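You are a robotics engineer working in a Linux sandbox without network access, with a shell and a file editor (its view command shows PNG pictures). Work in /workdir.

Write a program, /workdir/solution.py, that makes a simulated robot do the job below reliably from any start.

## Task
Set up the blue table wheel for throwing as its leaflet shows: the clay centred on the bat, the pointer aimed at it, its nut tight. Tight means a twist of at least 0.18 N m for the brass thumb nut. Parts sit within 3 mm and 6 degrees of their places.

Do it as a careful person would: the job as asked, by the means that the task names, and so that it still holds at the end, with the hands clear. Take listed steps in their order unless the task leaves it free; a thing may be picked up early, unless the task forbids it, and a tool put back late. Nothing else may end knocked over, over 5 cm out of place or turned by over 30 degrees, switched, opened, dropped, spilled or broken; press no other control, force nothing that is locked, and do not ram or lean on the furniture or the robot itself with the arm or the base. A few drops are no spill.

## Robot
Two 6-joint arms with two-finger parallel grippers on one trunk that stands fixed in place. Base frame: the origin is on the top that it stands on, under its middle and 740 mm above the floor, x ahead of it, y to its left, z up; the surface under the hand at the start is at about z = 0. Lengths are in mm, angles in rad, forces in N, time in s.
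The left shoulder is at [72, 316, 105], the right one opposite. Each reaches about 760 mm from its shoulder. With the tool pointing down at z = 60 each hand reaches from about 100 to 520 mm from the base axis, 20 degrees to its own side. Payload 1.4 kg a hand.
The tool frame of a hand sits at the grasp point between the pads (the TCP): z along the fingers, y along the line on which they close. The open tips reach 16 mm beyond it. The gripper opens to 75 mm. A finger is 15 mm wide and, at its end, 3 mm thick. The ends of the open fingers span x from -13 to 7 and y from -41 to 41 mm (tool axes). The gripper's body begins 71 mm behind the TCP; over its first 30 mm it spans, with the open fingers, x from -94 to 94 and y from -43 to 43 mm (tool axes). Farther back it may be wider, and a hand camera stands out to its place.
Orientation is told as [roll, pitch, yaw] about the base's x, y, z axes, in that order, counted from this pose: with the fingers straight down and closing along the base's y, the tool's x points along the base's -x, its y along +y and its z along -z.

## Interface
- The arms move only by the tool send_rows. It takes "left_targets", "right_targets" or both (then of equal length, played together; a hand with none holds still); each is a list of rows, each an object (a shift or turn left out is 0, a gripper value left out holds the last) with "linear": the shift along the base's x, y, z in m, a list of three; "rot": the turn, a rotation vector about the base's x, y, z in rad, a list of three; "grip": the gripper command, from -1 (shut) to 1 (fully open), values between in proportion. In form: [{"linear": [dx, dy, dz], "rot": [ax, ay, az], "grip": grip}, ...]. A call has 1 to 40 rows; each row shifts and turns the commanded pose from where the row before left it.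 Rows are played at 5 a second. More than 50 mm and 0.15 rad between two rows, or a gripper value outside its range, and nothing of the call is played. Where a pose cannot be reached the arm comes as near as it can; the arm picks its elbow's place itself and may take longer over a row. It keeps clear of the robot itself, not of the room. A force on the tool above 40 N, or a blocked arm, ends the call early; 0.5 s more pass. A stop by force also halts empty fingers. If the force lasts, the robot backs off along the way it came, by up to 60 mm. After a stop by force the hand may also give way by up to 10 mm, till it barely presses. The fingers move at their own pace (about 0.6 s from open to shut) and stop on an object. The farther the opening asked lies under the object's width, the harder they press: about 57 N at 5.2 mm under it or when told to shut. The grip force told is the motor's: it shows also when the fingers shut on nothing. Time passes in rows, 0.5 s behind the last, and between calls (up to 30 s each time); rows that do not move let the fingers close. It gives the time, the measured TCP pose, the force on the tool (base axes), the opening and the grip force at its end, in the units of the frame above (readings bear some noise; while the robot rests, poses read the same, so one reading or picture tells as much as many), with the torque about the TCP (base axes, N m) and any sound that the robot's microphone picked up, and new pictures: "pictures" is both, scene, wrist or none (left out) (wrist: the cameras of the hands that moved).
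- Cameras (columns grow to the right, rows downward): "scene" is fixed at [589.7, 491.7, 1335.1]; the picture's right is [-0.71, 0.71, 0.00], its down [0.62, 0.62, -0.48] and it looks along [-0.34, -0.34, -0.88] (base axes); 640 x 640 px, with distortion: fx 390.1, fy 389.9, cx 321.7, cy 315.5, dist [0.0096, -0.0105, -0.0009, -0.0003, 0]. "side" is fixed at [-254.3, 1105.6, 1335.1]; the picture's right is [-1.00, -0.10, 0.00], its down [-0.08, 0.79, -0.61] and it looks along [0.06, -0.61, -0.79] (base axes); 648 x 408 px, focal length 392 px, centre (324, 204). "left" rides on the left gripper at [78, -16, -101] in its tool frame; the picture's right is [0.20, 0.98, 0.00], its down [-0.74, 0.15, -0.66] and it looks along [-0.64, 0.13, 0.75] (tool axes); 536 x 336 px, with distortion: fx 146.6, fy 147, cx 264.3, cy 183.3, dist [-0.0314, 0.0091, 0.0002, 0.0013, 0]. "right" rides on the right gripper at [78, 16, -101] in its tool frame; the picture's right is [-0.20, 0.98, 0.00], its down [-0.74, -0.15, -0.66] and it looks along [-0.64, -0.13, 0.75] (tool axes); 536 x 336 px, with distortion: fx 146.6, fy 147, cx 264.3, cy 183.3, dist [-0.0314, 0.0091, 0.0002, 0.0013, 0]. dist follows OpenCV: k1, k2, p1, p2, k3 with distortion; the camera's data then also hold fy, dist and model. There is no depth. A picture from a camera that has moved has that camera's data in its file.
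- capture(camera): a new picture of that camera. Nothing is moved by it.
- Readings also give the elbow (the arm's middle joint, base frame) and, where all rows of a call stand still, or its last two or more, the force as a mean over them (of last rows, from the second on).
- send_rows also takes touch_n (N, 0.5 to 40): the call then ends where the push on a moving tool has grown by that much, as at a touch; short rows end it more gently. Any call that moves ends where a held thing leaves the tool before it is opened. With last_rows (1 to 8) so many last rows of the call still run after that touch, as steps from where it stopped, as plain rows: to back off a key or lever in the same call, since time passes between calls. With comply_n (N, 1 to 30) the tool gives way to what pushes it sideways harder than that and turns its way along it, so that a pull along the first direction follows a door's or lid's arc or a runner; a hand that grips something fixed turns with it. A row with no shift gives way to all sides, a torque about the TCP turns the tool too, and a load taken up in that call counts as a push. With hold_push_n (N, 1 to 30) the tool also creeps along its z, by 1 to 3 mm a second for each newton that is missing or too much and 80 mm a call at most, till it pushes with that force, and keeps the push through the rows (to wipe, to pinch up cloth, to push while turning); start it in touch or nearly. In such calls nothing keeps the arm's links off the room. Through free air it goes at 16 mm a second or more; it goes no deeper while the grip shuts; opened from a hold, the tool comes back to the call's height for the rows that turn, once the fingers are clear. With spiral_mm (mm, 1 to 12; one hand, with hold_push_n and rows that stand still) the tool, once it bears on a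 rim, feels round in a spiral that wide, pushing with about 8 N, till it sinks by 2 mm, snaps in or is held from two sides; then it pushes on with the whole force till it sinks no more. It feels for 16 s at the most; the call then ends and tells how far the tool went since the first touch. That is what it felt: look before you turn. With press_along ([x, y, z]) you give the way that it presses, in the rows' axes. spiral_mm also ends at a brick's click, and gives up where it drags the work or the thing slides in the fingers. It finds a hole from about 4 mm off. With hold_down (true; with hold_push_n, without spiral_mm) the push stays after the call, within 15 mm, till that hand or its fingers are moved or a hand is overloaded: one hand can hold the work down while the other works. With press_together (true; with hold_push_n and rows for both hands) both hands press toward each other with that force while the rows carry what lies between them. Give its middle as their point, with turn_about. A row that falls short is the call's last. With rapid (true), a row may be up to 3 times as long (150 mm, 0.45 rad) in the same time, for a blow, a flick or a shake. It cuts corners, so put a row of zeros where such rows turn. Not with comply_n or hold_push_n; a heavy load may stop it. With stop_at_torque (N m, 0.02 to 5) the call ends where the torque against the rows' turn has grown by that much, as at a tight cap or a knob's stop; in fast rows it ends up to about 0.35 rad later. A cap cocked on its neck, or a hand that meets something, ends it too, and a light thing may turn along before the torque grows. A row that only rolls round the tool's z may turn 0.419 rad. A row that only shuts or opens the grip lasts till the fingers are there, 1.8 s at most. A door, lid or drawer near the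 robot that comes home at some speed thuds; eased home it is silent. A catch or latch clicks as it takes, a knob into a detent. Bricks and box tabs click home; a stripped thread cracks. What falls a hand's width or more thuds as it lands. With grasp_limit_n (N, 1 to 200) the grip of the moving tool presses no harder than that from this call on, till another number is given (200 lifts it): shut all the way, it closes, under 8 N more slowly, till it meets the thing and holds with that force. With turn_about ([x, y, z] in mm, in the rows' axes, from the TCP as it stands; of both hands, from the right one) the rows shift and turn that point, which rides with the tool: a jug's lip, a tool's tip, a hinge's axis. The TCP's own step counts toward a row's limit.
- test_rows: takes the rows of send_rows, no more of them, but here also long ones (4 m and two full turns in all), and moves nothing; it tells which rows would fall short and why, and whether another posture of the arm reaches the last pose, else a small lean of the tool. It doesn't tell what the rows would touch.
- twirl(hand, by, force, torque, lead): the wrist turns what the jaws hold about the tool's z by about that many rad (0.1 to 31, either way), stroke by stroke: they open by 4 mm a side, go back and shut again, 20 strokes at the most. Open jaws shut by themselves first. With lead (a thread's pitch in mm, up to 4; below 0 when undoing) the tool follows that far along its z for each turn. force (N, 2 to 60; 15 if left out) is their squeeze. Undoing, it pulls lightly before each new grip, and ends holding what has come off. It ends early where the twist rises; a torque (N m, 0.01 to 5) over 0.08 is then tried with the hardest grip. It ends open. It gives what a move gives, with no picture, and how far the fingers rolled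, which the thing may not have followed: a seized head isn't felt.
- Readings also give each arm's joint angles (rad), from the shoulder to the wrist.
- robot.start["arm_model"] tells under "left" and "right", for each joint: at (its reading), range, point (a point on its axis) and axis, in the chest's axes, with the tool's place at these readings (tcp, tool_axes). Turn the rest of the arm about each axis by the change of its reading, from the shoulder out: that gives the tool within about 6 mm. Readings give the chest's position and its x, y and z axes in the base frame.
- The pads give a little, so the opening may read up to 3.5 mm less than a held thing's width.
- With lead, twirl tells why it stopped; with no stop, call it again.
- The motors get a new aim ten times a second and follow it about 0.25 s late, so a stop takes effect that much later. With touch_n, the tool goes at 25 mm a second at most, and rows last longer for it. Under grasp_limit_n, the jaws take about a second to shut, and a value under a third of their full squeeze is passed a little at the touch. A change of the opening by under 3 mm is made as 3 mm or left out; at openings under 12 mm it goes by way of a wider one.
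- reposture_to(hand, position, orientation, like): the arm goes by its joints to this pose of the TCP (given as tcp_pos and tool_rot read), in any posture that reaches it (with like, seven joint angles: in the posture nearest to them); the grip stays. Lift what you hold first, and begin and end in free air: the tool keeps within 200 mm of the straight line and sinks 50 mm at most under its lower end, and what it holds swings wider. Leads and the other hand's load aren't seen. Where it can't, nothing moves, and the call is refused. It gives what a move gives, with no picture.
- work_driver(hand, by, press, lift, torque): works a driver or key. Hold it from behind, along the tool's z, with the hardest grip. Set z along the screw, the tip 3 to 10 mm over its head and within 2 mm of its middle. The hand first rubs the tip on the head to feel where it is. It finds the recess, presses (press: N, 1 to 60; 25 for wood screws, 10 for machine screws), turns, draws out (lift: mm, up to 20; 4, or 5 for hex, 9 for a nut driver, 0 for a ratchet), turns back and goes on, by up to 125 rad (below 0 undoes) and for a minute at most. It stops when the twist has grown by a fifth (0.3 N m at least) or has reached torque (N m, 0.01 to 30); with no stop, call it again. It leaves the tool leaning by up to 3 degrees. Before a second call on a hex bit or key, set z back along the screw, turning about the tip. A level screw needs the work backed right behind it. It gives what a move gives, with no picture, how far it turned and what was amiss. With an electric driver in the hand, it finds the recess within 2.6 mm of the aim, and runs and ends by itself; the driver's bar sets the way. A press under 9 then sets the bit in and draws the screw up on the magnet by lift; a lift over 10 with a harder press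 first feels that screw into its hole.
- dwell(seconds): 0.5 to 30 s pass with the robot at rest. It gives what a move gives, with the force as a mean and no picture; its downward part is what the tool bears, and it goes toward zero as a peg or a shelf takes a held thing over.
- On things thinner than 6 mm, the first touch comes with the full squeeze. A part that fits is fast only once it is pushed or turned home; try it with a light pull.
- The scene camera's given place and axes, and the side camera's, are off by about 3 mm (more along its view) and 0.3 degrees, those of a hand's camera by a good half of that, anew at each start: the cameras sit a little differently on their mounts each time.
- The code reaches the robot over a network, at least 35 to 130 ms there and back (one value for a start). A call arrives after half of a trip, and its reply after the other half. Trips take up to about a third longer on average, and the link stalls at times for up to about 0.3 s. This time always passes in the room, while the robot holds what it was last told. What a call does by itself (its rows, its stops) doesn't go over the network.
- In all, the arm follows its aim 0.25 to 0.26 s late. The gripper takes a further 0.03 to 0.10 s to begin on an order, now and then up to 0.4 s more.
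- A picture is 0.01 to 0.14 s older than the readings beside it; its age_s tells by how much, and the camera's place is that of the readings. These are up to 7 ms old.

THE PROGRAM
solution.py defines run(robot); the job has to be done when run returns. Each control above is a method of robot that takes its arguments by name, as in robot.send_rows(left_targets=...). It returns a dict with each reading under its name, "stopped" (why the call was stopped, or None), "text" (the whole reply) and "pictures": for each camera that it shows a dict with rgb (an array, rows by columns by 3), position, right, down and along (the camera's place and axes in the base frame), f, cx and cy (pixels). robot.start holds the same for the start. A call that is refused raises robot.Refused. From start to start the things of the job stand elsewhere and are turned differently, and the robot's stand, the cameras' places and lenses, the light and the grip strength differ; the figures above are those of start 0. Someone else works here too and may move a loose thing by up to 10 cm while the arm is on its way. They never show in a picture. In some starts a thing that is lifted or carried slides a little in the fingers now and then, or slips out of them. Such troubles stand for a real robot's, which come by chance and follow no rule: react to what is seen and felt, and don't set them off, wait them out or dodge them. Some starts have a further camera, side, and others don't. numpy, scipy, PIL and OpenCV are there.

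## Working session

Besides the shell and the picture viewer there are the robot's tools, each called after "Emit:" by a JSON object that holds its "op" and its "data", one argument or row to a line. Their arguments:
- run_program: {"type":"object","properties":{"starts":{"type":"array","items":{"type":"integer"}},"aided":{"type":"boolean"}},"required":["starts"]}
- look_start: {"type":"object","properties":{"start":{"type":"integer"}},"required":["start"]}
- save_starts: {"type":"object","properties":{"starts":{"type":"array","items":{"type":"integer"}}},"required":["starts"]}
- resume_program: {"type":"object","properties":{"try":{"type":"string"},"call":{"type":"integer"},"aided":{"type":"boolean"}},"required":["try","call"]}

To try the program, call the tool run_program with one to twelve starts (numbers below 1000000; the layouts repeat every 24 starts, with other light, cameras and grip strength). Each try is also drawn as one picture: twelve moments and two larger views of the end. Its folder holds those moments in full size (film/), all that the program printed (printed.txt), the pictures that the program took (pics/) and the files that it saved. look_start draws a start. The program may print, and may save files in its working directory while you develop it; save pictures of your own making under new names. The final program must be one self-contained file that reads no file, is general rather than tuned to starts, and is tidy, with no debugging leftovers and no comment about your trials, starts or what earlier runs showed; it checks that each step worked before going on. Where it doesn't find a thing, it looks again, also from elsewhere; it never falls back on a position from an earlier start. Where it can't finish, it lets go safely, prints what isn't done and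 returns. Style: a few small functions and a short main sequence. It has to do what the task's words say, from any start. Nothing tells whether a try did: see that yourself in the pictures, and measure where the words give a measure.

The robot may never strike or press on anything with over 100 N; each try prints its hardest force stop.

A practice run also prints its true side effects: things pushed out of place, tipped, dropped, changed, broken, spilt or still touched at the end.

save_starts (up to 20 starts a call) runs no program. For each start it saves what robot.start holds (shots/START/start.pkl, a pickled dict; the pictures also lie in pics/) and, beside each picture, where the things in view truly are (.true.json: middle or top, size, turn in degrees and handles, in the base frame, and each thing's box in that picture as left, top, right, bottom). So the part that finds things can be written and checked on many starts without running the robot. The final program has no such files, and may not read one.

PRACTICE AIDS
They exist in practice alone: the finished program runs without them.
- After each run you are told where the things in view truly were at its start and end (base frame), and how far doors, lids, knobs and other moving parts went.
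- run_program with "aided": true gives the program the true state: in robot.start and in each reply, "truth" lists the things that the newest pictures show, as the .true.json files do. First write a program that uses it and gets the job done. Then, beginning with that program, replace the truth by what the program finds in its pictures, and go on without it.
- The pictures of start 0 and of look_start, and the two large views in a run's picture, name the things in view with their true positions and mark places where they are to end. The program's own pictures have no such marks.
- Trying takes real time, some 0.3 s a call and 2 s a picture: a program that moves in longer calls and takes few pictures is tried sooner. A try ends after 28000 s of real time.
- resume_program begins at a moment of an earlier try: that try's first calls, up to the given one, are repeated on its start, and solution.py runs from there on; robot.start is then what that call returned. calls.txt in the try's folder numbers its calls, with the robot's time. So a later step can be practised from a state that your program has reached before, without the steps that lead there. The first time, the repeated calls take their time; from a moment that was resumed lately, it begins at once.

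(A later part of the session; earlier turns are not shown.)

```bash
cd /workdir && cat src/85_nut.py src/90_main.py devhook.py devlib.py zb.py zm.py notes.sh lg7.sh
```

```text
# -------------------------------------------------------------------- the nut

NUT_OPENING = 40
NUT_SEAT = 125.5  # over the post's foot
NUT_START = pose((NUT_SEAT + 6) * Z)  # where its thread takes
POST_PLAY = 4.7 * DEG
TIGHT = 0.33  # N m as read, which leaves 0.18 N m beyond the joints' friction


def on_nut(nut, heading, tilt):
    return pinch(nut.pose[:3, 3] + 8.5 * Z, heading, tilt, 4.5)


def stroke_room(cell, nut):
    """The arm and tilt with which the nut can be turned farthest in one grip, and the headings to go through."""
    solids, runs = cell.solids([nut]), []
    for arm, tilt in itertools.product(cell.arms, np.arange(35, 56, 5) * DEG):
        def easy(heading):
            return min(arm.ease(lifted(on_nut(nut, heading, tilt), h), NUT_OPENING, solids) for h in (2, -6)) > 0.6
        runs += [(arm, tilt, list(run)[:21]) for good, run in itertools.groupby(np.arange(120, -121, -5) * DEG, easy) if good]
    return max(runs, key=lambda run: len(run[2]) - 12 * run[1])


def wring(arm, centre, angle):
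    """Turns on in small steps; tells whether the twist came up to a tight one."""
    start = arm.pose
    while offset(start, arm.pose)[5] > angle + 4 * DEG:
        arm.swing(centre, -5 * DEG)
        arm.send([arm.reading] * 2)
        log('   twist', arm.twist)
        if arm.twist > TIGHT:
            return True
    return False


def tighten(cell, nut, post):
    """Screws the nut down stroke by stroke, then wrings it tight."""
    arm, tilt, headings = stroke_room(cell, nut)
    angle, snug = headings[-1] - headings[0], False
    park(arm.other)
    arm.travel(lifted(on_nut(nut, headings[0], tilt), 25), NUT_OPENING)
    arm.look(nut, post)
    arm.reach(lifted(on_nut(nut, headings[0], tilt), 15))
    for _ in range(int(12 * 2 * np.pi / -angle)):
        nut.loosen([0.1, 0.1, 0.4, 0.003, 0.003, 0], nut.pose)
        post.loosen([0.1, 0.1, 0.1, 0.005, 0.005, 0.02], post.pose)
        arm.look(nut, post)
        log('   NUT', nut.local[2, 3].round(1), snug)
        arm.reach(on_nut(nut, headings[0], tilt), 1.0)
        arm.grip(0, grasp_limit_n=200)
        if arm.opening < 18:
            arm.grip(NUT_OPENING)
            arm.move(lifted(arm.pose, 25))
            raise Lost(nut, 'was missed by the fingers')
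        start, centre = arm.pose, nut.pose[:3, 3]
        tight = snug and wring(arm, centre, angle)
        if not snug:
            snug = bool(arm.swing(centre, angle, 1.5, stop_at_torque=0.2)['stopped'])
        elif not tight:
            snug = False
        arm.grip(NUT_OPENING)
        if tight:
            arm.move(lifted(arm.pose, 25))
            if nut.local[2, 3] > NUT_SEAT + 2:
                raise Failed('the nut jams above the pointer')
            return
        arm.swing(centre, -offset(start, arm.pose)[5])
    raise Failed('the nut does not come tight')


class Gauge:
    """A hand over the fastened pointer. Pointer and post each have play, and the nut drags both round."""

    def __init__(self, cell, pointer, seat):
        self.pointer, self.post, self.wheel, self.seat = pointer, pointer.parent, pointer.parent.parent, seat
        planner = Planner(cell, pointer)
        holds = [hold._replace(opening=42) for hold in planner.holds(UPRIGHT) if hold.grasp.point[0] > 50 and hold.merit > 0.2]
        holds = planner.sift(holds, [self.wheel.pose @ seat], 0)
        if not holds:
            raise Failed('neither hand can reach the pointer')
        self.hold, self.arm = holds[0], holds[0].arm
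        park(self.arm.other)
        self.arm.travel(lifted(self.tool, 25), self.hold.opening)

    @property
    def tool(self):
        return self.wheel.pose @ self.seat @ self.hold.grasp.tool

    def sight(self):
        """How far the pointer is seen to be from its place, and by what angle it misses the clay."""
        self.post.put(self.post.T, [0.3, 0.3, 0.1, 0.01, 0.01, 0.06], self.wheel)
        self.pointer.put(self.pointer.T, [0.3, 0.3, 0.1, 0.003, 0.003, 0.06], self.post)
        fit = self.arm.look(self.wheel, self.pointer, self.post)[self.pointer]
        miss = offset(self.wheel.pose @ self.seat, self.pointer.pose)
        log('   AIM', round(fit, 2), miss * [1, 1, 1, 57, 57, 57])
        return (norm(miss[:2]), miss[5]) if fit > THERE else (np.nan, np.nan)

    @contextlib.contextmanager
    def pinched(self, force):
        self.arm.reach(self.tool, pace=6, touch_n=10)
        self.arm.grip(0, grasp_limit_n=force)
        yield
        self.arm.grip(self.hold.opening)
        self.arm.move(lifted(self.arm.pose, 25))

    def square(self):
        """Turns a pointer that sits askew on the post back against the post's stop; tells whether it had to."""
        if not self.sight()[1] < -POST_PLAY - 2.5 * DEG:
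            return False
        with self.pinched(200):
            for _ in range(8):
                self.arm.swing(self.post.pose[:3, 3], 2.5 * DEG)
                if not self.sight()[1] < POST_PLAY - DEG:
                    break
        return True

    def aim(self):
        """A pinch turns the pointer to the clay, and a short pull stands a leaning post up."""
        for attempt in range(6):
            lean, angle = self.sight()
            if abs(angle) < (1.6 + attempt / 5) * DEG and lean < 1.5 + attempt / 4:
                return
            with self.pinched(15):
                if lean > 1.5:
                    rim = self.pointer.pose @ pose(-80 * Z)
                    self.arm.move(rim @ spin(-(lean + 3) / 80, Y) @ inv(rim) @ self.arm.pose, pace=2)
        raise Failed('the pointer does not aim at the clay')


def fasten(cell, nut, pointer, seat):
    post = pointer.parent
    try:
        tighten(cell, nut, post)
    except Lost:
        find_again(cell, nut, [(post, nut.local), (post, NUT_START)])
        if not sits(nut, post, NUT_START, 5):
            install(cell, nut, post, NUT_START)
        tighten(cell, nut, post)
    if Gauge(cell, pointer, seat).square():
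        tighten(cell, nut, post)


# --------------------------------------------------------------------- the job

def clay_seat(bat, wheel):
    """The bat has some play on its pins: halfway between its middle and the wheel's axis."""
    return pose(place(inv(bat.pose) @ wheel.pose, bat.pose[2, 3] * Z) * [0.5, 0.5, 0] + 9 * Z)


def leaflet(cell):
    """The steps in their order, each with its name."""
    (wheel,), (head,), (bat,), (ball,), (post,), (pointer,), (nut,) = map(
        cell.named, ('wheel', 'head', 'bat', 'ball', 'post', 'pointer', 'nut'))
    pans, pins = sorted(cell.named('pan'), key=lambda pan: pan.pose[1, 3]), cell.named('pin')
    aimed = lifted(SOCKET, DECK + 110.3) @ spin(np.pi / 2)
    return {
        'first pan half': lambda: install(cell, pans[0], wheel, lifted(spin(np.pi / 2), DECK)),
        'second pan half': lambda: install(cell, pans[1], wheel, lifted(spin(-np.pi / 2), DECK)),
        'head': lambda: install(cell, head, wheel, pose(94.3 * Z)),
        'first pin': lambda: install(cell, pins[0], head, pose((0, 58.1, 20))),
        'second pin': lambda: install(cell, pins[1], head, pose((0, -58.1, 20))),
        'bat': lambda: install(cell, bat, head, pose(20 * Z)),
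        'clay': lambda: install(cell, ball, bat, clay_seat(bat, wheel)),
        'post': lambda: install(cell, post, wheel, lifted(SOCKET, DECK)),
        'pointer': lambda: install(cell, pointer, post, inv(post.T) @ aimed),
        'nut': lambda: install(cell, nut, post, NUT_START),
        'tightening the nut': lambda: fasten(cell, nut, pointer, aimed),
        'aiming the pointer': lambda: Gauge(cell, pointer, aimed).aim(),
    }


def wake(cell):
    """Lifts the hands straight up from between the things that they start over."""
    for arm in cell.arms:
        out = unit((arm.pose[:3, 3] - arm.chain.links[0]) * [1, 1, 0])
        arm.move(shifted(arm.pose, np.r_[(230 - arm.pose[2, 3]) * Z + 10 * out, 0.45 * np.cross(out, Z)]), pace=12)


def stand_back(cell):
    """Puts down what is still held and takes both hands clear."""
    for arm in sorted(cell.arms, key=lambda arm: (bool(arm.held), -arm.pose[2, 3])):
        with contextlib.suppress(Failed, cell.robot.Refused):
            put_away(arm)
            arm.grip(arm.opening + 6)
            park(arm)


def run(robot):
    cell, steps = Cell(robot), {'all of it': None}
    try:
        wake(cell)
        survey(cell)
        steps = leaflet(cell)
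        for name in list(steps):
            log('STEP', name)
            steps[name]()
            del steps[name]
    except (Failed, robot.Refused) as trouble:
        log('FAILED', trouble)
        print(f'Stopped: {trouble}. Not done: {", ".join(steps)}.')
    stand_back(cell)
exec(open('/workdir/devlib.py').read())
LOGF=open('log.txt','w',buffering=1); REC=[]; os.makedirs('ov',exist_ok=True)
def log(*a): print(*a,file=LOGF)
START=int(os.getcwd().split('start')[-1].split('_')[0]) if 'start' in os.getcwd() else -1
_call=Arm.call
def call(self,control,**o):
    before=self.reading; r=_call(self,control,**o); k=len(REC)
    pics={s:{**p,'rgb':cv2.imencode('.png',p['rgb'])[1]} for s,p in (r.get('pictures') or {}).items() if s in('left','right')}
    REC.append((control,o,{**r,'pictures':pics})); h=self.side
    if 'pictures' not in o:
        rows=o.get(h+'_targets',[]); want=sum((np.array(x['linear'])*1000 for x in rows),np.zeros(3))
        extra=[x for x in r['text'].split('\n') if x and not x.startswith(('left_','right_','time:','chest','head pan','stops so far')) and 'allow a turn' not in x]
        log(f"{k} t{r['time']} {h[0]} n{len(rows)}",{a:b for a,b in o.items() if 'targets' not in a} or '','at',self.pose[:3,3].round(1),'want',want.round(1),'lag',(self.reading[:3,3]-before[:3,3]-want).round(1),'F',self.force,'M',r[h+'_wrist_torque'],'w',self.opening,r[h+'_finger_force'],r['stopped'] or '',extra or '')
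    return r
Arm.call=call
_look=Arm.look; _match=View.match; SNAP={}; MAH={}
def match(self,body,thorough):
    m=_match(self,body,thorough); A=body.motion_against(self.camera); C=A@body.belief.cov@A.T
    g=m.pull+m.information@m.move; MAH[body]=np.sqrt(max(0,g@np.linalg.pinv(m.information+m.information@C@m.information,1e-12)@g)); return m
View.match=match
def look(self,*wanted,view=None):
    view=view or self.view(); k=len(REC)-1; SNAP[k]=snapshot(self,wanted); before=self.pose; was={b:b.local for b in self.cell.things}; fit=_look(self,*wanted,view=view)
    def mv(b):
        d=offset(was[b],b.local); return f'({d[:3].round(1)}{norm(d[3:])/DEG:.1f})' if norm(d[:3])>.8 or norm(d[3:])>.02 else ''
    log(f'   look{k} {self.side[0]}',(offset(before,self.pose)*[1,1,1,57.3,57.3,57.3]).round(1),' '.join(f"{b.name[:4].upper() if b in wanted else b.name[:4]}{'*' if b.parent is self else ''}:{f:.2f}{f'!{MAH[b]:.0f}' if MAH[b]>4.5 and f>SEEN else ''}{mv(b)}" for b,f in fit.items() if f>0 or b in wanted))
    truth_log(self,wanted)
    cv2.imwrite(f'ov/{k:03d}.jpg',overlay(view,[b for b in fit if fit[b]>0],2,fit),[1,88]); return fit
Arm.look=look
def truth_log(arm,wanted):
    tr=REC[-1][2].get('truth'); W=arm.cell.named('wheel')
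    if not tr or not W or not wanted: return
    e=[f'{b.name} {truth_error(b,W[0],tr,START)}' for b in wanted if b.name in CENTRE]
    log('      ERR',*e)
def dump(): pickle.dump((REC,SNAP),open('rec.pkl','wb'))
_init=Cell.__init__
def init(self,robot):
    _init(self,robot); REC.append(('start',{},{**robot.start,'pictures':{s:{**p,'rgb':cv2.imencode('.png',p['rgb'])[1]} for s,p in robot.start['pictures'].items() if s in('left','right')}}))
Cell.__init__=init
go=run
def run(robot):
    try: go(robot)
    except Failed as e: log('FAILED',e); print('FAILED',e)
    finally: dump()
def resumed(robot,run,k):
    cell,arm,view,wanted=restore(run,k); cell.robot=robot; cell.missing=[]; del REC[1:]
    for a in cell.arms: a.read(robot.start)
    _look(arm,*wanted,view=view); return cell,arm
_find=find_again; _best=best_pose
def best_pose(cell,part,views,point,reach,seats):
    t=time.time(); f=_best(cell,part,views,point,reach,seats); log('   HUNT',part.name,len(views),point.round(),reach,'->',round(f,2),show(part.pose),f'{time.time()-t:.0f}s'); truth_log(cell.arms[0],[part])
    for v in views[-3:]: cv2.imwrite(f'ov/h{len(REC):03d}_{views.index(v)}.jpg',overlay(v,[part],2),[1,88])
    return f
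def find_again(cell,part,seats=()):
    _find(cell,part,seats); log('   FOUND',part.name,show(part.pose)); truth_log(cell.arms[0],[part])
def rehold(arm):
    part=arm.held[0]; g=min(KINDS[part.name].grasps,key=lambda g:apart(g.tool,inv(part.local)))
    arm.hold=Hold(1,arm,g,g.width+2*KINDS[part.name].gap); return arm.hold,part
import pickle,json,time,os
np.set_printoptions(precision=2,suppress=True,linewidth=200)
def truth_poses(things):
    out=[]
    for t in things:
        c=np.array(t['centre'],float); y=np.radians(t['yaw']); n=t['name']; z0=t['foot_top_z'][0]
        k={'splash pan half':('pan',0,(0,-61.5),0),'aluminium head':('head',90,(0,0),0),'small red bat':('bat',90,(0,0),0),'stiff clay ball':('ball',0,(0,0),0),'bat pin':('pin',0,(0,0),12),
           'gauge post':('post',0,(0,0),0),'gauge pointer':('pointer',180,(-44.5,0),0),'brass thumb nut':('nut',0,(0,0),0),'table wheel':('wheel',90,(0,0),0),'pin rack':('rack',90,(0,0),0)}.get(n)
        if k: out.append((k[0],pose((c[0],c[1],z0+k[3]),(y+np.radians(k[1]))*Z)@pose((*k[2],0))))
    return out
def layout_truth(n):
    import glob
    n%=24; seen={}
    for f in sorted(glob.glob(f'/workdir/shots/{n}/pics/*.true.json')):
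        for t in json.load(open(f))['things']: seen[t['name'],tuple(t['centre'])]=t
    out=truth_poses(seen.values()); names=[k for k,_ in out]
    if 'wheel' not in names: out.append(('wheel',pose((380,430 if n==15 else 230 if n in(0,1,4,9,10,11,12,14) else 130,0))))
    return sorted(out,key=lambda o:o[0]!='wheel')
def overlay(view,bodies,sc=2,fit=None,colour=(0,255,0)):
    im=cv2.resize((255*(view.image[:,:,::-1]/255)**.7).astype(np.uint8),None,fx=sc,fy=sc,interpolation=cv2.INTER_CUBIC)
    for b in bodies:
        E=view.edges(b,b.pose)
        if len(E):
            for u,v in (view.pixels(place(inv(view.camera.pose)@b.pose,E[:,:3]))+.5)*sc-.5: cv2.circle(im,(int(round(u)),int(round(v))),0 if sc<4 else 1,colour if not fit or fit.get(b,0)>SEEN else (0,0,255),-1)
    return im
def sd(b,other=None):
    A=b.motion_against(other); C=A@b.belief.cov@A.T; return np.sqrt(np.diag(C))*[1,1,1,57.3,57.3,57.3]
def show(T): return np.r_[T[:3,3],np.degrees(Rotation.from_matrix(T[:3,:3]).as_rotvec())].round(1)
def snapshot(arm,wanted):
    c=arm.cell; nodes=c.arms+c.things
    return dict(mean=c.belief.mean.copy(),cov=c.belief.cov.astype(np.float64),side=arm.side,idx=[(a.index,a.camera.index) for a in c.arms],payload=[a.payload for a in c.arms],wanted=[c.things.index(w) for w in wanted],
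        things=[(b.name,[k for k,v in ALLSH().items() if v is b.shape][0],b.T.copy(),b.index,nodes.index(b.parent) if b.parent else None) for b in c.things])
def decode(r): return {**r,'pictures':{s:{**p,'rgb':cv2.imdecode(p['rgb'],1)} for s,p in r['pictures'].items()}}
_RUNS={}
def restore(run,k):
    import glob
    if run not in _RUNS: _RUNS[run]=pickle.load(open(glob.glob(f'/workdir/runs/{run}*')[0]+'/rec.pkl','rb'))
    REC,SNAP=_RUNS[run]; S=SNAP[k]
    class R: start=decode(REC[0][2])
    c=Cell(R); r=decode(REC[k][2])
    for a,p in zip(c.arms,S['payload']): a.payload=p; a.read(r)
    for a,(i,j) in zip(c.arms,S.get('idx') or [(np.arange(o,o+30),np.arange(o+30,o+36)) for o in (0,36)]): a.index,a.camera.index=i,j
    c.things.clear()
    for n,sh,T,i,p in S['things']: b=Body(c.belief,T,(),None,ALLSH()[sh],n); b.index=i; c.things.append(b)
    for b,(n,sh,T,i,p) in zip(c.things,S['things']): b.parent=None if p is None else (c.arms+c.things)[p]
    c.belief.mean,c.belief.cov=S['mean'].copy(),S['cov'].copy(); arm=[a for a in c.arms if a.side==S['side']][0]
    return c,arm,arm.view(r['pictures'][arm.side]),[c.things[i] for i in S['wanted']]
def ALLSH(): return {**SHAPES,'BENCH':BENCH,'TRUNK':TRUNK,'REST':REST}

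CENTRE={'post':('gauge post',(0,0,68)),'pin':('bat pin',(0,0,-1)),'head':('aluminium head',(0,0,10)),'bat':('small red bat',(0,0,4.5)),'ball':('stiff clay ball',(0,0,22.1)),'nut':('brass thumb nut',(0,0,7.1)),'pointer':('gauge pointer',(44.5,0,7.4)),'pan':('splash pan half',(0,61.5,20)),'rack':('pin rack',(0,0,15))}
def truth_error(b,wheel,tr,start):
    n=start%24; Wt=pose((380,430 if n==15 else 230 if n in(0,1,4,9,10,11,12,14) else 130,0)); name,c=CENTRE[b.name]; T=Wt@inv(wheel.pose)@b.pose; p=place(T,np.array(c,float))
    c=[t for t in tr if t['name']==name]
    if not c: return None
    t=min(c,key=lambda t:norm(p-t['centre'])); return np.r_[p-t['centre'],np.degrees(np.arccos(min(1,T[2,2]))),t['tilt']].round(1)
import sys; from zm import *
run,h,p=sys.argv[1],int(sys.argv[2]),np.array([float(x) for x in sys.argv[3].split(',')]); ims=[]
for k in sys.argv[4:]:
    c,arm,view,wanted=restore(run,int(k)); Q=place(inv(view.camera.pose),p); uv=view.pixels(Q); hh=int(h*150/Q[2]); sc=max(1,140//hh)
    A=cv2.resize(crop(view,uv,hh,sc),(280,280)); e=unit(view.camera.pose[:3,3]-p); cv2.putText(A,f'{k} az{np.degrees(np.arctan2(e[1],e[0])):.0f} el{np.degrees(np.arcsin(e[2])):.0f}',(2,14),0,.5,(255,0,255)); ims.append(A)
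ims+=[ims[0]*0]*(-len(ims)%5)
cv2.imwrite('v/z.png',np.vstack([np.hstack(ims[i:i+5]) for i in range(0,len(ims),5)]))
# zoomed crops around a body: python zm.py RUN name size k1 k2 ...
import build,sys; exec(build.source('80')); exec(open('devlib.py').read())
def log(*a): pass
def crop(view,uv,h,sc,bodies=()):
    u,v=np.round(uv).astype(int); M=np.array([[sc,0,-(u-h)*sc+(sc-1)/2],[0,sc,-(v-h)*sc+(sc-1)/2]],float)
    im=cv2.warpAffine((255*(view.image[:,:,::-1]/255)**.7).astype(np.uint8),M,(2*h*sc,2*h*sc),flags=cv2.INTER_CUBIC)
    for b in bodies:
        E=view.edges(b,b.pose)
        for p in view.pixels(place(inv(view.camera.pose)@b.pose,E[:,:3])): cv2.circle(im,tuple(np.round(M@[*p,1]).astype(int).tolist()),1,(0,255,0),-1)
    return im
if __name__=='__main__':
    run,h=sys.argv[1],int(sys.argv[2]); ims=[]
    for a in sys.argv[3:]:
        k,*at=a.split(':'); c,arm,view,wanted=restore(run,int(k)); arm.look(*wanted,view=view); b=([t for t in c.things if t.held]+wanted[::-1])[0]
        p=np.array([float(x) for x in at[0].split(',')]) if at else b.shape.middle
        uv=view.pixels(place(inv(view.camera.pose)@b.pose,p)); sc=max(1,190//h)
        A,B=crop(view,uv,h,sc),crop(view,uv,h,sc,c.things[1:]); cv2.putText(A,k,(2,14),0,.5,(255,0,255)); ims.append(np.vstack([A,B]))
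    cv2.imwrite('v/z.png',np.hstack(ims))
#!/bin/bash
for d in runs/$1*; do echo "${d#runs/} $(grep -E '^(NOTE|FAILED)' $d/log.txt | sed -E 's/^NOTE (the )?//; s/ out of the fingers//; s/ +/ /g' | cut -c1-60 | tr '\n' ';')"; done; date
#!/bin/bash
# compact log between two call numbers
awk -v a=$2 -v b=$3 '{if($1 ~ /^[0-9]+$/) k=$1+0; if($1 ~ /^look/) k=substr($1,5)+0; if(k>=a&&k<=b) print}' runs/$1*/log.txt | grep -vE "^\s+(try|route|ERR|cand)" | sed -E 's/ +/ /g; s/ M \[[^]]*\]//; s/ (whee|pan|head|bat|ball|pin|rack|rest|poin|nut|post)?:[0-9.]+(![0-9]+)?(\([^)]*\))?/ /g; s/(look[0-9]+ .) \[[^]]*\]/\1/; s/ +/ /g; s/np.int64//' | grep -vE "^[0-9]+ t[0-9.]+ . n1 \{'touch_n': 1[05]" | cut -c1-165
```

```bash
cd /workdir && grep -E "cand|FAILED" runs/056_start235/log.txt | cut -c1-120 | head -30; ls runs/056_start235 runs/056_start235/pics | head -40; cat src/50_vision.py
```

```text
      cand wheel [365. 125.   0.   0.   0. -10.] 0.77 0.85 5
      cand wheel [386. 131.   0.   0.   0.   0.] 0.74 0.85 6
      cand wheel [365. 146.   0.   0.   0.   0.] 0.74 0.85 6
      cand wheel [344. 125.   0.   0.   0. -10.] 0.72 0.85 5
      cand head [ 299. -112.    0.    0.    0.   10.] 0.63 0.87 3
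      cand head [ 299. -112.    0.    0.    0.  170.] 0.6 0.87 3
      cand head [ 299. -112.    0.    0.    0.   30.] 0.59 0.87 3
      cand head [ 299. -112.    0.    0.    0.  100.] 0.57 0.61 3
      cand pan [401. 290.   0.   0.   0.   0.] 0.79 0.85 4
      cand pan [392. 440.   0.   0.   0.   0.] 0.73 0.84 3
      cand pan [392. 452.   0.   0.   0.  30.] 0.67 0.84 3
      cand pan [380. 290.   0.   0.   0.   0.] 0.64 0.85 4
      cand pan [392. 437.   0.   0.   0.   0.] 0.74 0.84 3
      cand pan [395. 452.   0.   0.   0.  30.] 0.66 0.84 3
      cand pan [371. 431.   0.   0.   0.   0.] 0.64 0.84 3
      cand pan [392. 458.   0.   0.   0. -15.] 0.63 0.74 3
      cand bat [ 497. -103.   28.    0.    0.    0.] 0.73 0.64 4
      cand bat [ 497. -103.   28.    0.    0.  170.] 0.7 0.65 4
      cand bat [ 497. -103.   28.    0.    0.   90.] 0.67 0.52 4
      cand bat [ 497. -106.   28.    0.    0.   70.] 0.66 0.5 4
      cand rack [ 413. -280.    0.    0.    0.  160.] 0.49 0.58 2
      cand rack [ 413. -280.    0.    0.    0.  -20.] 0.49 0.8 2
      cand rack [ 392. -271.    0.    0.    0.  160.] 0.47 0.57 2
      cand rack [ 392. -271.    0.    0.    0.  -20.] 0.47 0.79 2
      cand pointer [554. 368.   0.   0.   0. 100.] 0.62 0.88 3
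      cand pointer [545. 428.   0.  -0.  -0. -90.] 0.51 0.63 3
      cand pointer [509.   8.   0.   0.   0. 180.] 0.47 0.36 2
      cand pointer [557. 347.   0.   0.   0. 100.] 0.47 0.88 3
      cand nut [ 638. -145.    0.    0.    0.    0.] 0.64 0.62 5
FAILED not found: ball
runs/056_start235:
calls.txt
film
film.png
log.txt
ov
pics
printed.txt
rec.pkl
solution.py

runs/056_start235/pics:
000_left.json
000_left.png
000_right.json
000_right.png
000_scene.json
000_scene.png
000_side.json
000_side.png
005_left.json
005_left.png
007_left.json
007_left.png
010_left.json
010_left.png
013_left.json
013_left.png
017_right.json
017_right.png
020_right.json
020_right.png
023_right.json
023_right.png
026_right.json
026_right.png
029_right.json
029_right.png
032_left.json
032_left.png
# --------------------------------------------------------------------- vision

SEEN = 0.35   # the least share of a thing's edges that must be found in a picture
THERE = 0.45  # the share that shows it to be still in its place
FOUND = 0.51  # and to be in a new one; a large thing needs more
SWELL = 1.0   # by how many pixels blur may move an outline
BLURS = (8, 8, 5, 3, 2, 2, 1)


def gradients(image):
    return [cv2.Sobel(np.float32(image), -1, *order, scale=1 / 8) for order in ((1, 0), (0, 1))]


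def gain_for(picture):
    """The factor that brings a camera's edges to a standard strength."""
    return float(70 / np.percentile(norm(np.dstack(gradients(picture['rgb'])), axis=2), 98))


def unhidden(eye, points, bodies):
    """Which of the points none of the bodies hides from the eye."""
    seen = np.ones(len(points), bool)
    for body in bodies:
        to_body = inv(body.pose)
        seen[seen] = ~body.shape.hides(place(to_body, eye), place(to_body, points[seen]))
    return seen


def search(sights, T, moves, doubt, blurs=BLURS):
    """Breeds from some motions of a body at T the one that brings its edges onto those in the pictures."""
    chance, firm = np.random.default_rng(0), inv(doubt)
    sights = [(view, E[::len(E) // 120 + 1]) for view, E in sights if len(E)]
    stiffness = sum(view.stiffness(E, T) for view, E in sights) / len(sights)
    for r in blurs:
        score = sum(view.nearness(E, T, moves, r) for view, E in sights) / len(sights) - 0.003 * (moves @ firm * moves).sum(1)
        best = moves[np.argsort(-score)[:60]]
        spread = np.linalg.cholesky(inv(4 * firm + stiffness / (0.3 * r) ** 2))
        moves = np.vstack([best, np.repeat(best, 14, 0) + chance.normal(size=(840, 6)) @ spread.T])
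    return score.max(), best[0]


class Match(NamedTuple):
    fit: float      # the share of the edges in sight that were found
    support: float  # how many these are
    pose: np.ndarray
    move: np.ndarray
    information: np.ndarray
    pull: np.ndarray


class View:
    """A picture, with the camera's body and the things that may block its sight."""

    def __init__(self, picture, gain, camera, hand, things, balls):
        self.gain, self.camera, self.hand, self.things, self.balls = gain, camera, hand, things, balls
        self.image = picture['rgb'].astype(np.float32)
        self.size = np.array(self.image.shape[1::-1])
        self.focal = np.array([picture['f'], picture.get('fy', picture['f'])])
        self.centre = np.array([picture['cx'], picture['cy']])
        self.dist = [float(k) for k in picture.get('dist', np.zeros(5))]
        self.unexplained, self.tinted = np.ones((2, *self.image.shape[:2]), np.float32)

    def pixels(self, points):
        """Where points, given in the camera's frame, lie in the picture."""
        depth = np.maximum(points[..., 2], 1e-3)
        x, y = (points[..., 0] / depth).clip(-3, 3), (points[..., 1] / depth).clip(-3, 3)
        k1, k2, p1, p2, k3 = self.dist
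        r = np.minimum(x * x + y * y, 5)
        gain = 1 + r * (k1 + r * (k2 + r * k3))
        return np.stack([x * gain + 2 * p1 * x * y + p2 * (r + 2 * x * x),
                         y * gain + p1 * (r + 2 * y * y) + 2 * p2 * x * y], -1) * self.focal + self.centre

    def index(self, uv):
        return tuple(np.int32(uv[..., k] + 0.5).clip(0, self.size[k] - 1) for k in (1, 0))

    def covers(self, uv):
        return ((uv > 2) & (uv < self.size - 3)).all(-1)

    def in_sight(self, body, points):
        """Which of the points, given in the base frame, are in the picture and not hidden by another body."""
        camera = self.camera.pose
        Q = place(inv(camera), points)
        seen = self.covers(self.pixels(Q)) & (Q[:, 2] > 20)
        for ball in self.balls[norm(self.balls[:, :3] - camera[:3, 3], axis=1) < norm(Q, axis=1).max(initial=0) + 40]:
            seen &= ~crosses(camera[:3, 3], points, ball[:3], ball[3])
        seen[seen] = unhidden(camera[:3, 3], points[seen], [other for other in self.hand + self.things if other is not body])
        return seen

    def edges(self, body, T, alone=False):
        """The creases and outlines that are in sight with the body at T."""
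        E, eye = body.shape.edges, place(inv(T), self.camera.pose[:3, 3])
        rays = eye - E[:, :3]
        E = E[((E[:, 6:9] * E[:, 9:]).sum(1) < 0.6) | ((rays * E[:, 6:9]).sum(1) * (rays * E[:, 9:]).sum(1) < 0)]
        E = E if alone else E[self.in_sight(body, place(T, E[:, :3]))]
        return E[~body.shape.hides(eye, E[:, :3])] if body.shape.grow < 0 else E

    def project(self, E, T):
        """The edges' pixels, normals and weights, and how a motion of their body shifts the pixels."""
        T = inv(self.camera.pose) @ T
        Q = place(T, E[:, :3])
        uv = self.pixels(Q)
        along = self.pixels(Q + E[:, 3:6] @ T[:3, :3].T) - uv
        slope = np.stack([(self.pixels(Q + 0.1 * axis) - uv) * 10 for axis in T[:3, :3].T], 2)
        return (uv, unit(along) @ [[0, 1], [-1, 0]], np.minimum(norm(along, axis=1), 2.5) / 2.5,
                np.concatenate([slope, np.cross(E[:, None, :3], slope)], 2))

    def edge_maps(self):
        """For each blur and each of eight directions: how near each pixel is to such an edge."""
        gx, gy = gradients(self.image * self.gain)
        xx, xy, yy = [(a * b).sum(2) for a, b in ((gx, gx), (gx, gy), (gy, gy))]
        power = [c * c * xx + 2 * c * s * xy + s * s * yy for c, s in np.float32([np.cos(turns(16)), np.sin(turns(16))]).T[:8]]
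        strength = [self.unexplained * self.tinted * p / (p + 50) * (p / (xx + yy + 1)) ** 3 for p in power]
        return {r: np.array([cv2.GaussianBlur(cv2.dilate(s, np.ones((r | 1, r | 1))), (0, 0), r / 2) -
                             0.6 * cv2.blur(cv2.dilate(s, np.ones((r | 1, r | 1))), (31, 31)) for s in strength], np.float16)
                for r in set(BLURS)}

    def blank_known(self):
        """Keeps the known things' edges, and all of those that have none, out of the edge maps."""
        for body in self.things:
            self.unexplained[self.index(self.project(self.edges(body, body.pose), body.pose)[0])] = 0
            for solid in body.shape.solids * (not len(body.shape.edges)):
                Q = place(inv(self.camera.pose) @ body.pose, solid.edges[:, :3])
                Q = Q[Q[:, 2] > 0.35 * np.abs(Q[:, :2]).max(1)]
                if len(Q):
                    cv2.fillConvexPoly(self.unexplained, cv2.convexHull(np.int32(self.pixels(Q))), 0)
        self.unexplained = cv2.erode(self.unexplained, np.ones((4, 4)))

    def stiffness(self, E, T):
        """The mean square by which a motion of the body shifts its edges across themselves."""
        _, across, weight, J = self.project(E, T)
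        J = np.einsum('ni,nij->nj', across, J)
        return J.T * weight @ J / weight.sum()

    def nearness(self, E, T, moves, blur):
        """For each motion of the body: how near its edges come to like ones in the picture."""
        weight, T = self.project(E, T)[2], inv(self.camera.pose) @ T
        turned = np.float32(Rotation.from_rotvec(-moves[:, 3:]).as_matrix() @ T[:3, :3].T)
        Q = np.float32(E[:, :3]) @ turned + np.float32(place(T, moves[:, None, :3]))
        uv = self.pixels(Q)
        along = self.pixels(Q + np.float32(E[:, 3:6]) @ turned) - uv
        way = np.int32(np.arctan2(along[..., 1], along[..., 0]) * 8 / np.pi + 12.5) % 8
        return (self.edge_maps[blur][(way, *self.index(uv))] * self.covers(uv)) @ weight / weight.sum()

    def nearest_edge(self, uv, across, reach):
        """The distance across to the likeliest edge at each pixel, and the edge's strength."""
        s = np.arange(-reach.max() - 1, reach.max() + 1.1, 0.5)
        grid, along = uv[:, None] + across[:, None] * s[:, None], across[:, None, ::-1] * [1, -1]
        profile = sum(cv2.remap(self.image, np.float32(grid + k * along), None, cv2.INTER_CUBIC,
                                borderMode=cv2.BORDER_REPLICATE) for k in (-0.9, 0, 0.9)) / 3
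        slope = norm(profile[:, 2:] - profile[:, :-2], axis=2) * self.gain
        a, b, c = slope[:, :-2], slope[:, 1:-1], slope[:, 2:]
        where = s[2:-2] + 0.25 * (c - a) / np.maximum(2 * b - a - c, 1e-6)
        b = b * ((b > a) & (b >= c) & (np.abs(where) < reach[:, None]))
        best = np.arange(len(uv)), (np.minimum(b, 25) * np.exp(-(s[2:-2] / reach[:, None]) ** 2)).argmax(1)
        return where[best] * (b[best] > 0), b[best] ** 2 / (b[best] ** 2 + 100)

    def refine(self, body, move, doubt, reaches):
        """Fits the body to the nearest edges, starting from a motion of it."""
        for k, reach in enumerate(reaches):
            T = body.pose @ step(move)
            if k % 4 == 0:
                E = self.edges(body, T)
            if len(E) < 6:
                return Match(0.0, 0.0, T, move, np.zeros((6, 6)), np.zeros(6))
            uv, across, length, J = self.project(E, T)
            J = np.einsum('ni,nij->nj', across, J)
            reach = 1.6 + np.minimum(2.5 * np.sqrt((J @ doubt * J).sum(1)), reach)
            miss, strength = self.nearest_edge(uv, across, reach)
            length, strength = length * (self.unexplained[self.index(uv)] + 1e-3), strength * self.tinted[self.index(uv)]
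            weight = length * strength / ((0.3 * reach) ** 2 + miss ** 2)
            # Blur makes a thing look stouter or slimmer, which must not be taken for its distance.
            swell = (unit(J[:, :3]) * unit(E[:, 6:9] + E[:, 9:])).sum(1)
            J = J - np.outer(swell, swell * weight @ J) / (swell ** 2 @ weight + 1 / SWELL ** 2)
            information, pull = J.T * weight @ J, J.T * weight @ miss
            last, move = move, np.linalg.solve(inv(doubt) + information, pull + information @ move)
        fit = np.average(strength * (np.abs(miss) < 0.9), weights=length)
        # Errors that many edges share set a floor under what one picture can tell.
        ray, size = place(inv(T), self.camera.pose[:3, 3]) - body.shape.middle, norm(uv.std(0)) + 1
        floor = np.diag([0.08 ** 2] * 3 + [(0.15 / size) ** 2] * 3)
        floor[:3, :3] += np.outer(ray, ray) * (0.25 / size) ** 2
        A = adjoint(pose(body.shape.middle)) * max(1, 0.75 / (fit + 0.01)) ** 3
        soften = inv(np.eye(6) + information @ A @ floor @ A.T)
        return Match(fit, fit * length.sum(), T, last, soften @ information, soften @ pull)

    def match(self, body, thorough):
        """The best fit near the body's pose; a thorough one also tries farther off."""
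        A = body.motion_against(self.camera)
        doubt = A @ body.belief.cov @ A.T + 1e-4 * np.diag(SURPRISE ** 2)
        best = self.refine(body, np.zeros(6), doubt, (8, 6, 4, 3, 2, 1, 0.5, 0))
        if thorough and 0 < best.fit < 0.85:
            doubt = 2 * doubt + body.spread(*body.slack)
            moves = np.random.default_rng(0).normal(size=(2000, 6)) @ np.linalg.cholesky(doubt).T
            _, move = search([(self, self.edges(body, body.pose))], body.pose, moves, doubt)
            other = self.refine(body, move, doubt, (2, 2, 1, 1, 0.5, 0))
            if other.support > best.support + 18 * body.held and other.fit > best.fit + (0.15 if body.held else 0.04):
                if body.parent and other.fit > best.fit + 0.15:
                    body.loosen(*body.slack)
                return other
        return best

    def run_out(self, post):
        """How far the post has slid along itself. Only its foot tells: the first step in colour down its plain face."""
        (x, y, _), (z, aside) = place(inv(post.pose), self.camera.pose[:3, 3]), np.mgrid[20:-70:-1, -3:4]
        face = place(post.pose @ spin(np.arctan2(y, x)), np.stack([np.full(z.shape, 6), aside, z], -1))
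        uv = np.float32(self.pixels(place(inv(self.camera.pose), face)))
        colours = self.gain * cv2.remap(self.image, uv, None, cv2.INTER_LINEAR).mean(1)
        slope = norm(np.gradient(colours, axis=0), axis=1) / (norm(np.gradient(uv[:, 3], axis=0), axis=1) + 1e-3)
        foot = z[((slope > 8) & (slope > np.roll(slope, -1))).argmax(), 0]
        return (1.7 - foot) * self.in_sight(post, face[:20, 3]).all()

    def observe(self, body, thorough=False, match=None):
        """Corrects the belief by the body's edges; gives the share of them that fits."""
        match, belief = match or self.match(body, thorough), body.belief
        if match.fit > SEEN:
            prior, seen = belief.mean.copy(), inv(self.camera.pose) @ match.pose
            for _ in range(3):
                A = body.motion_against(self.camera)
                gain = belief.cov @ A.T @ inv(np.eye(6) + match.information @ A @ belief.cov @ A.T)
                error = offset(np.eye(4), inv(body.pose) @ self.camera.pose @ seen) + A @ (belief.mean - prior)
                belief.mean = prior + gain @ (match.pull + match.information @ error)
            cov = belief.cov - gain @ match.information @ A @ belief.cov
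            belief.cov = (cov + cov.T) / 2
        return match.fit
```

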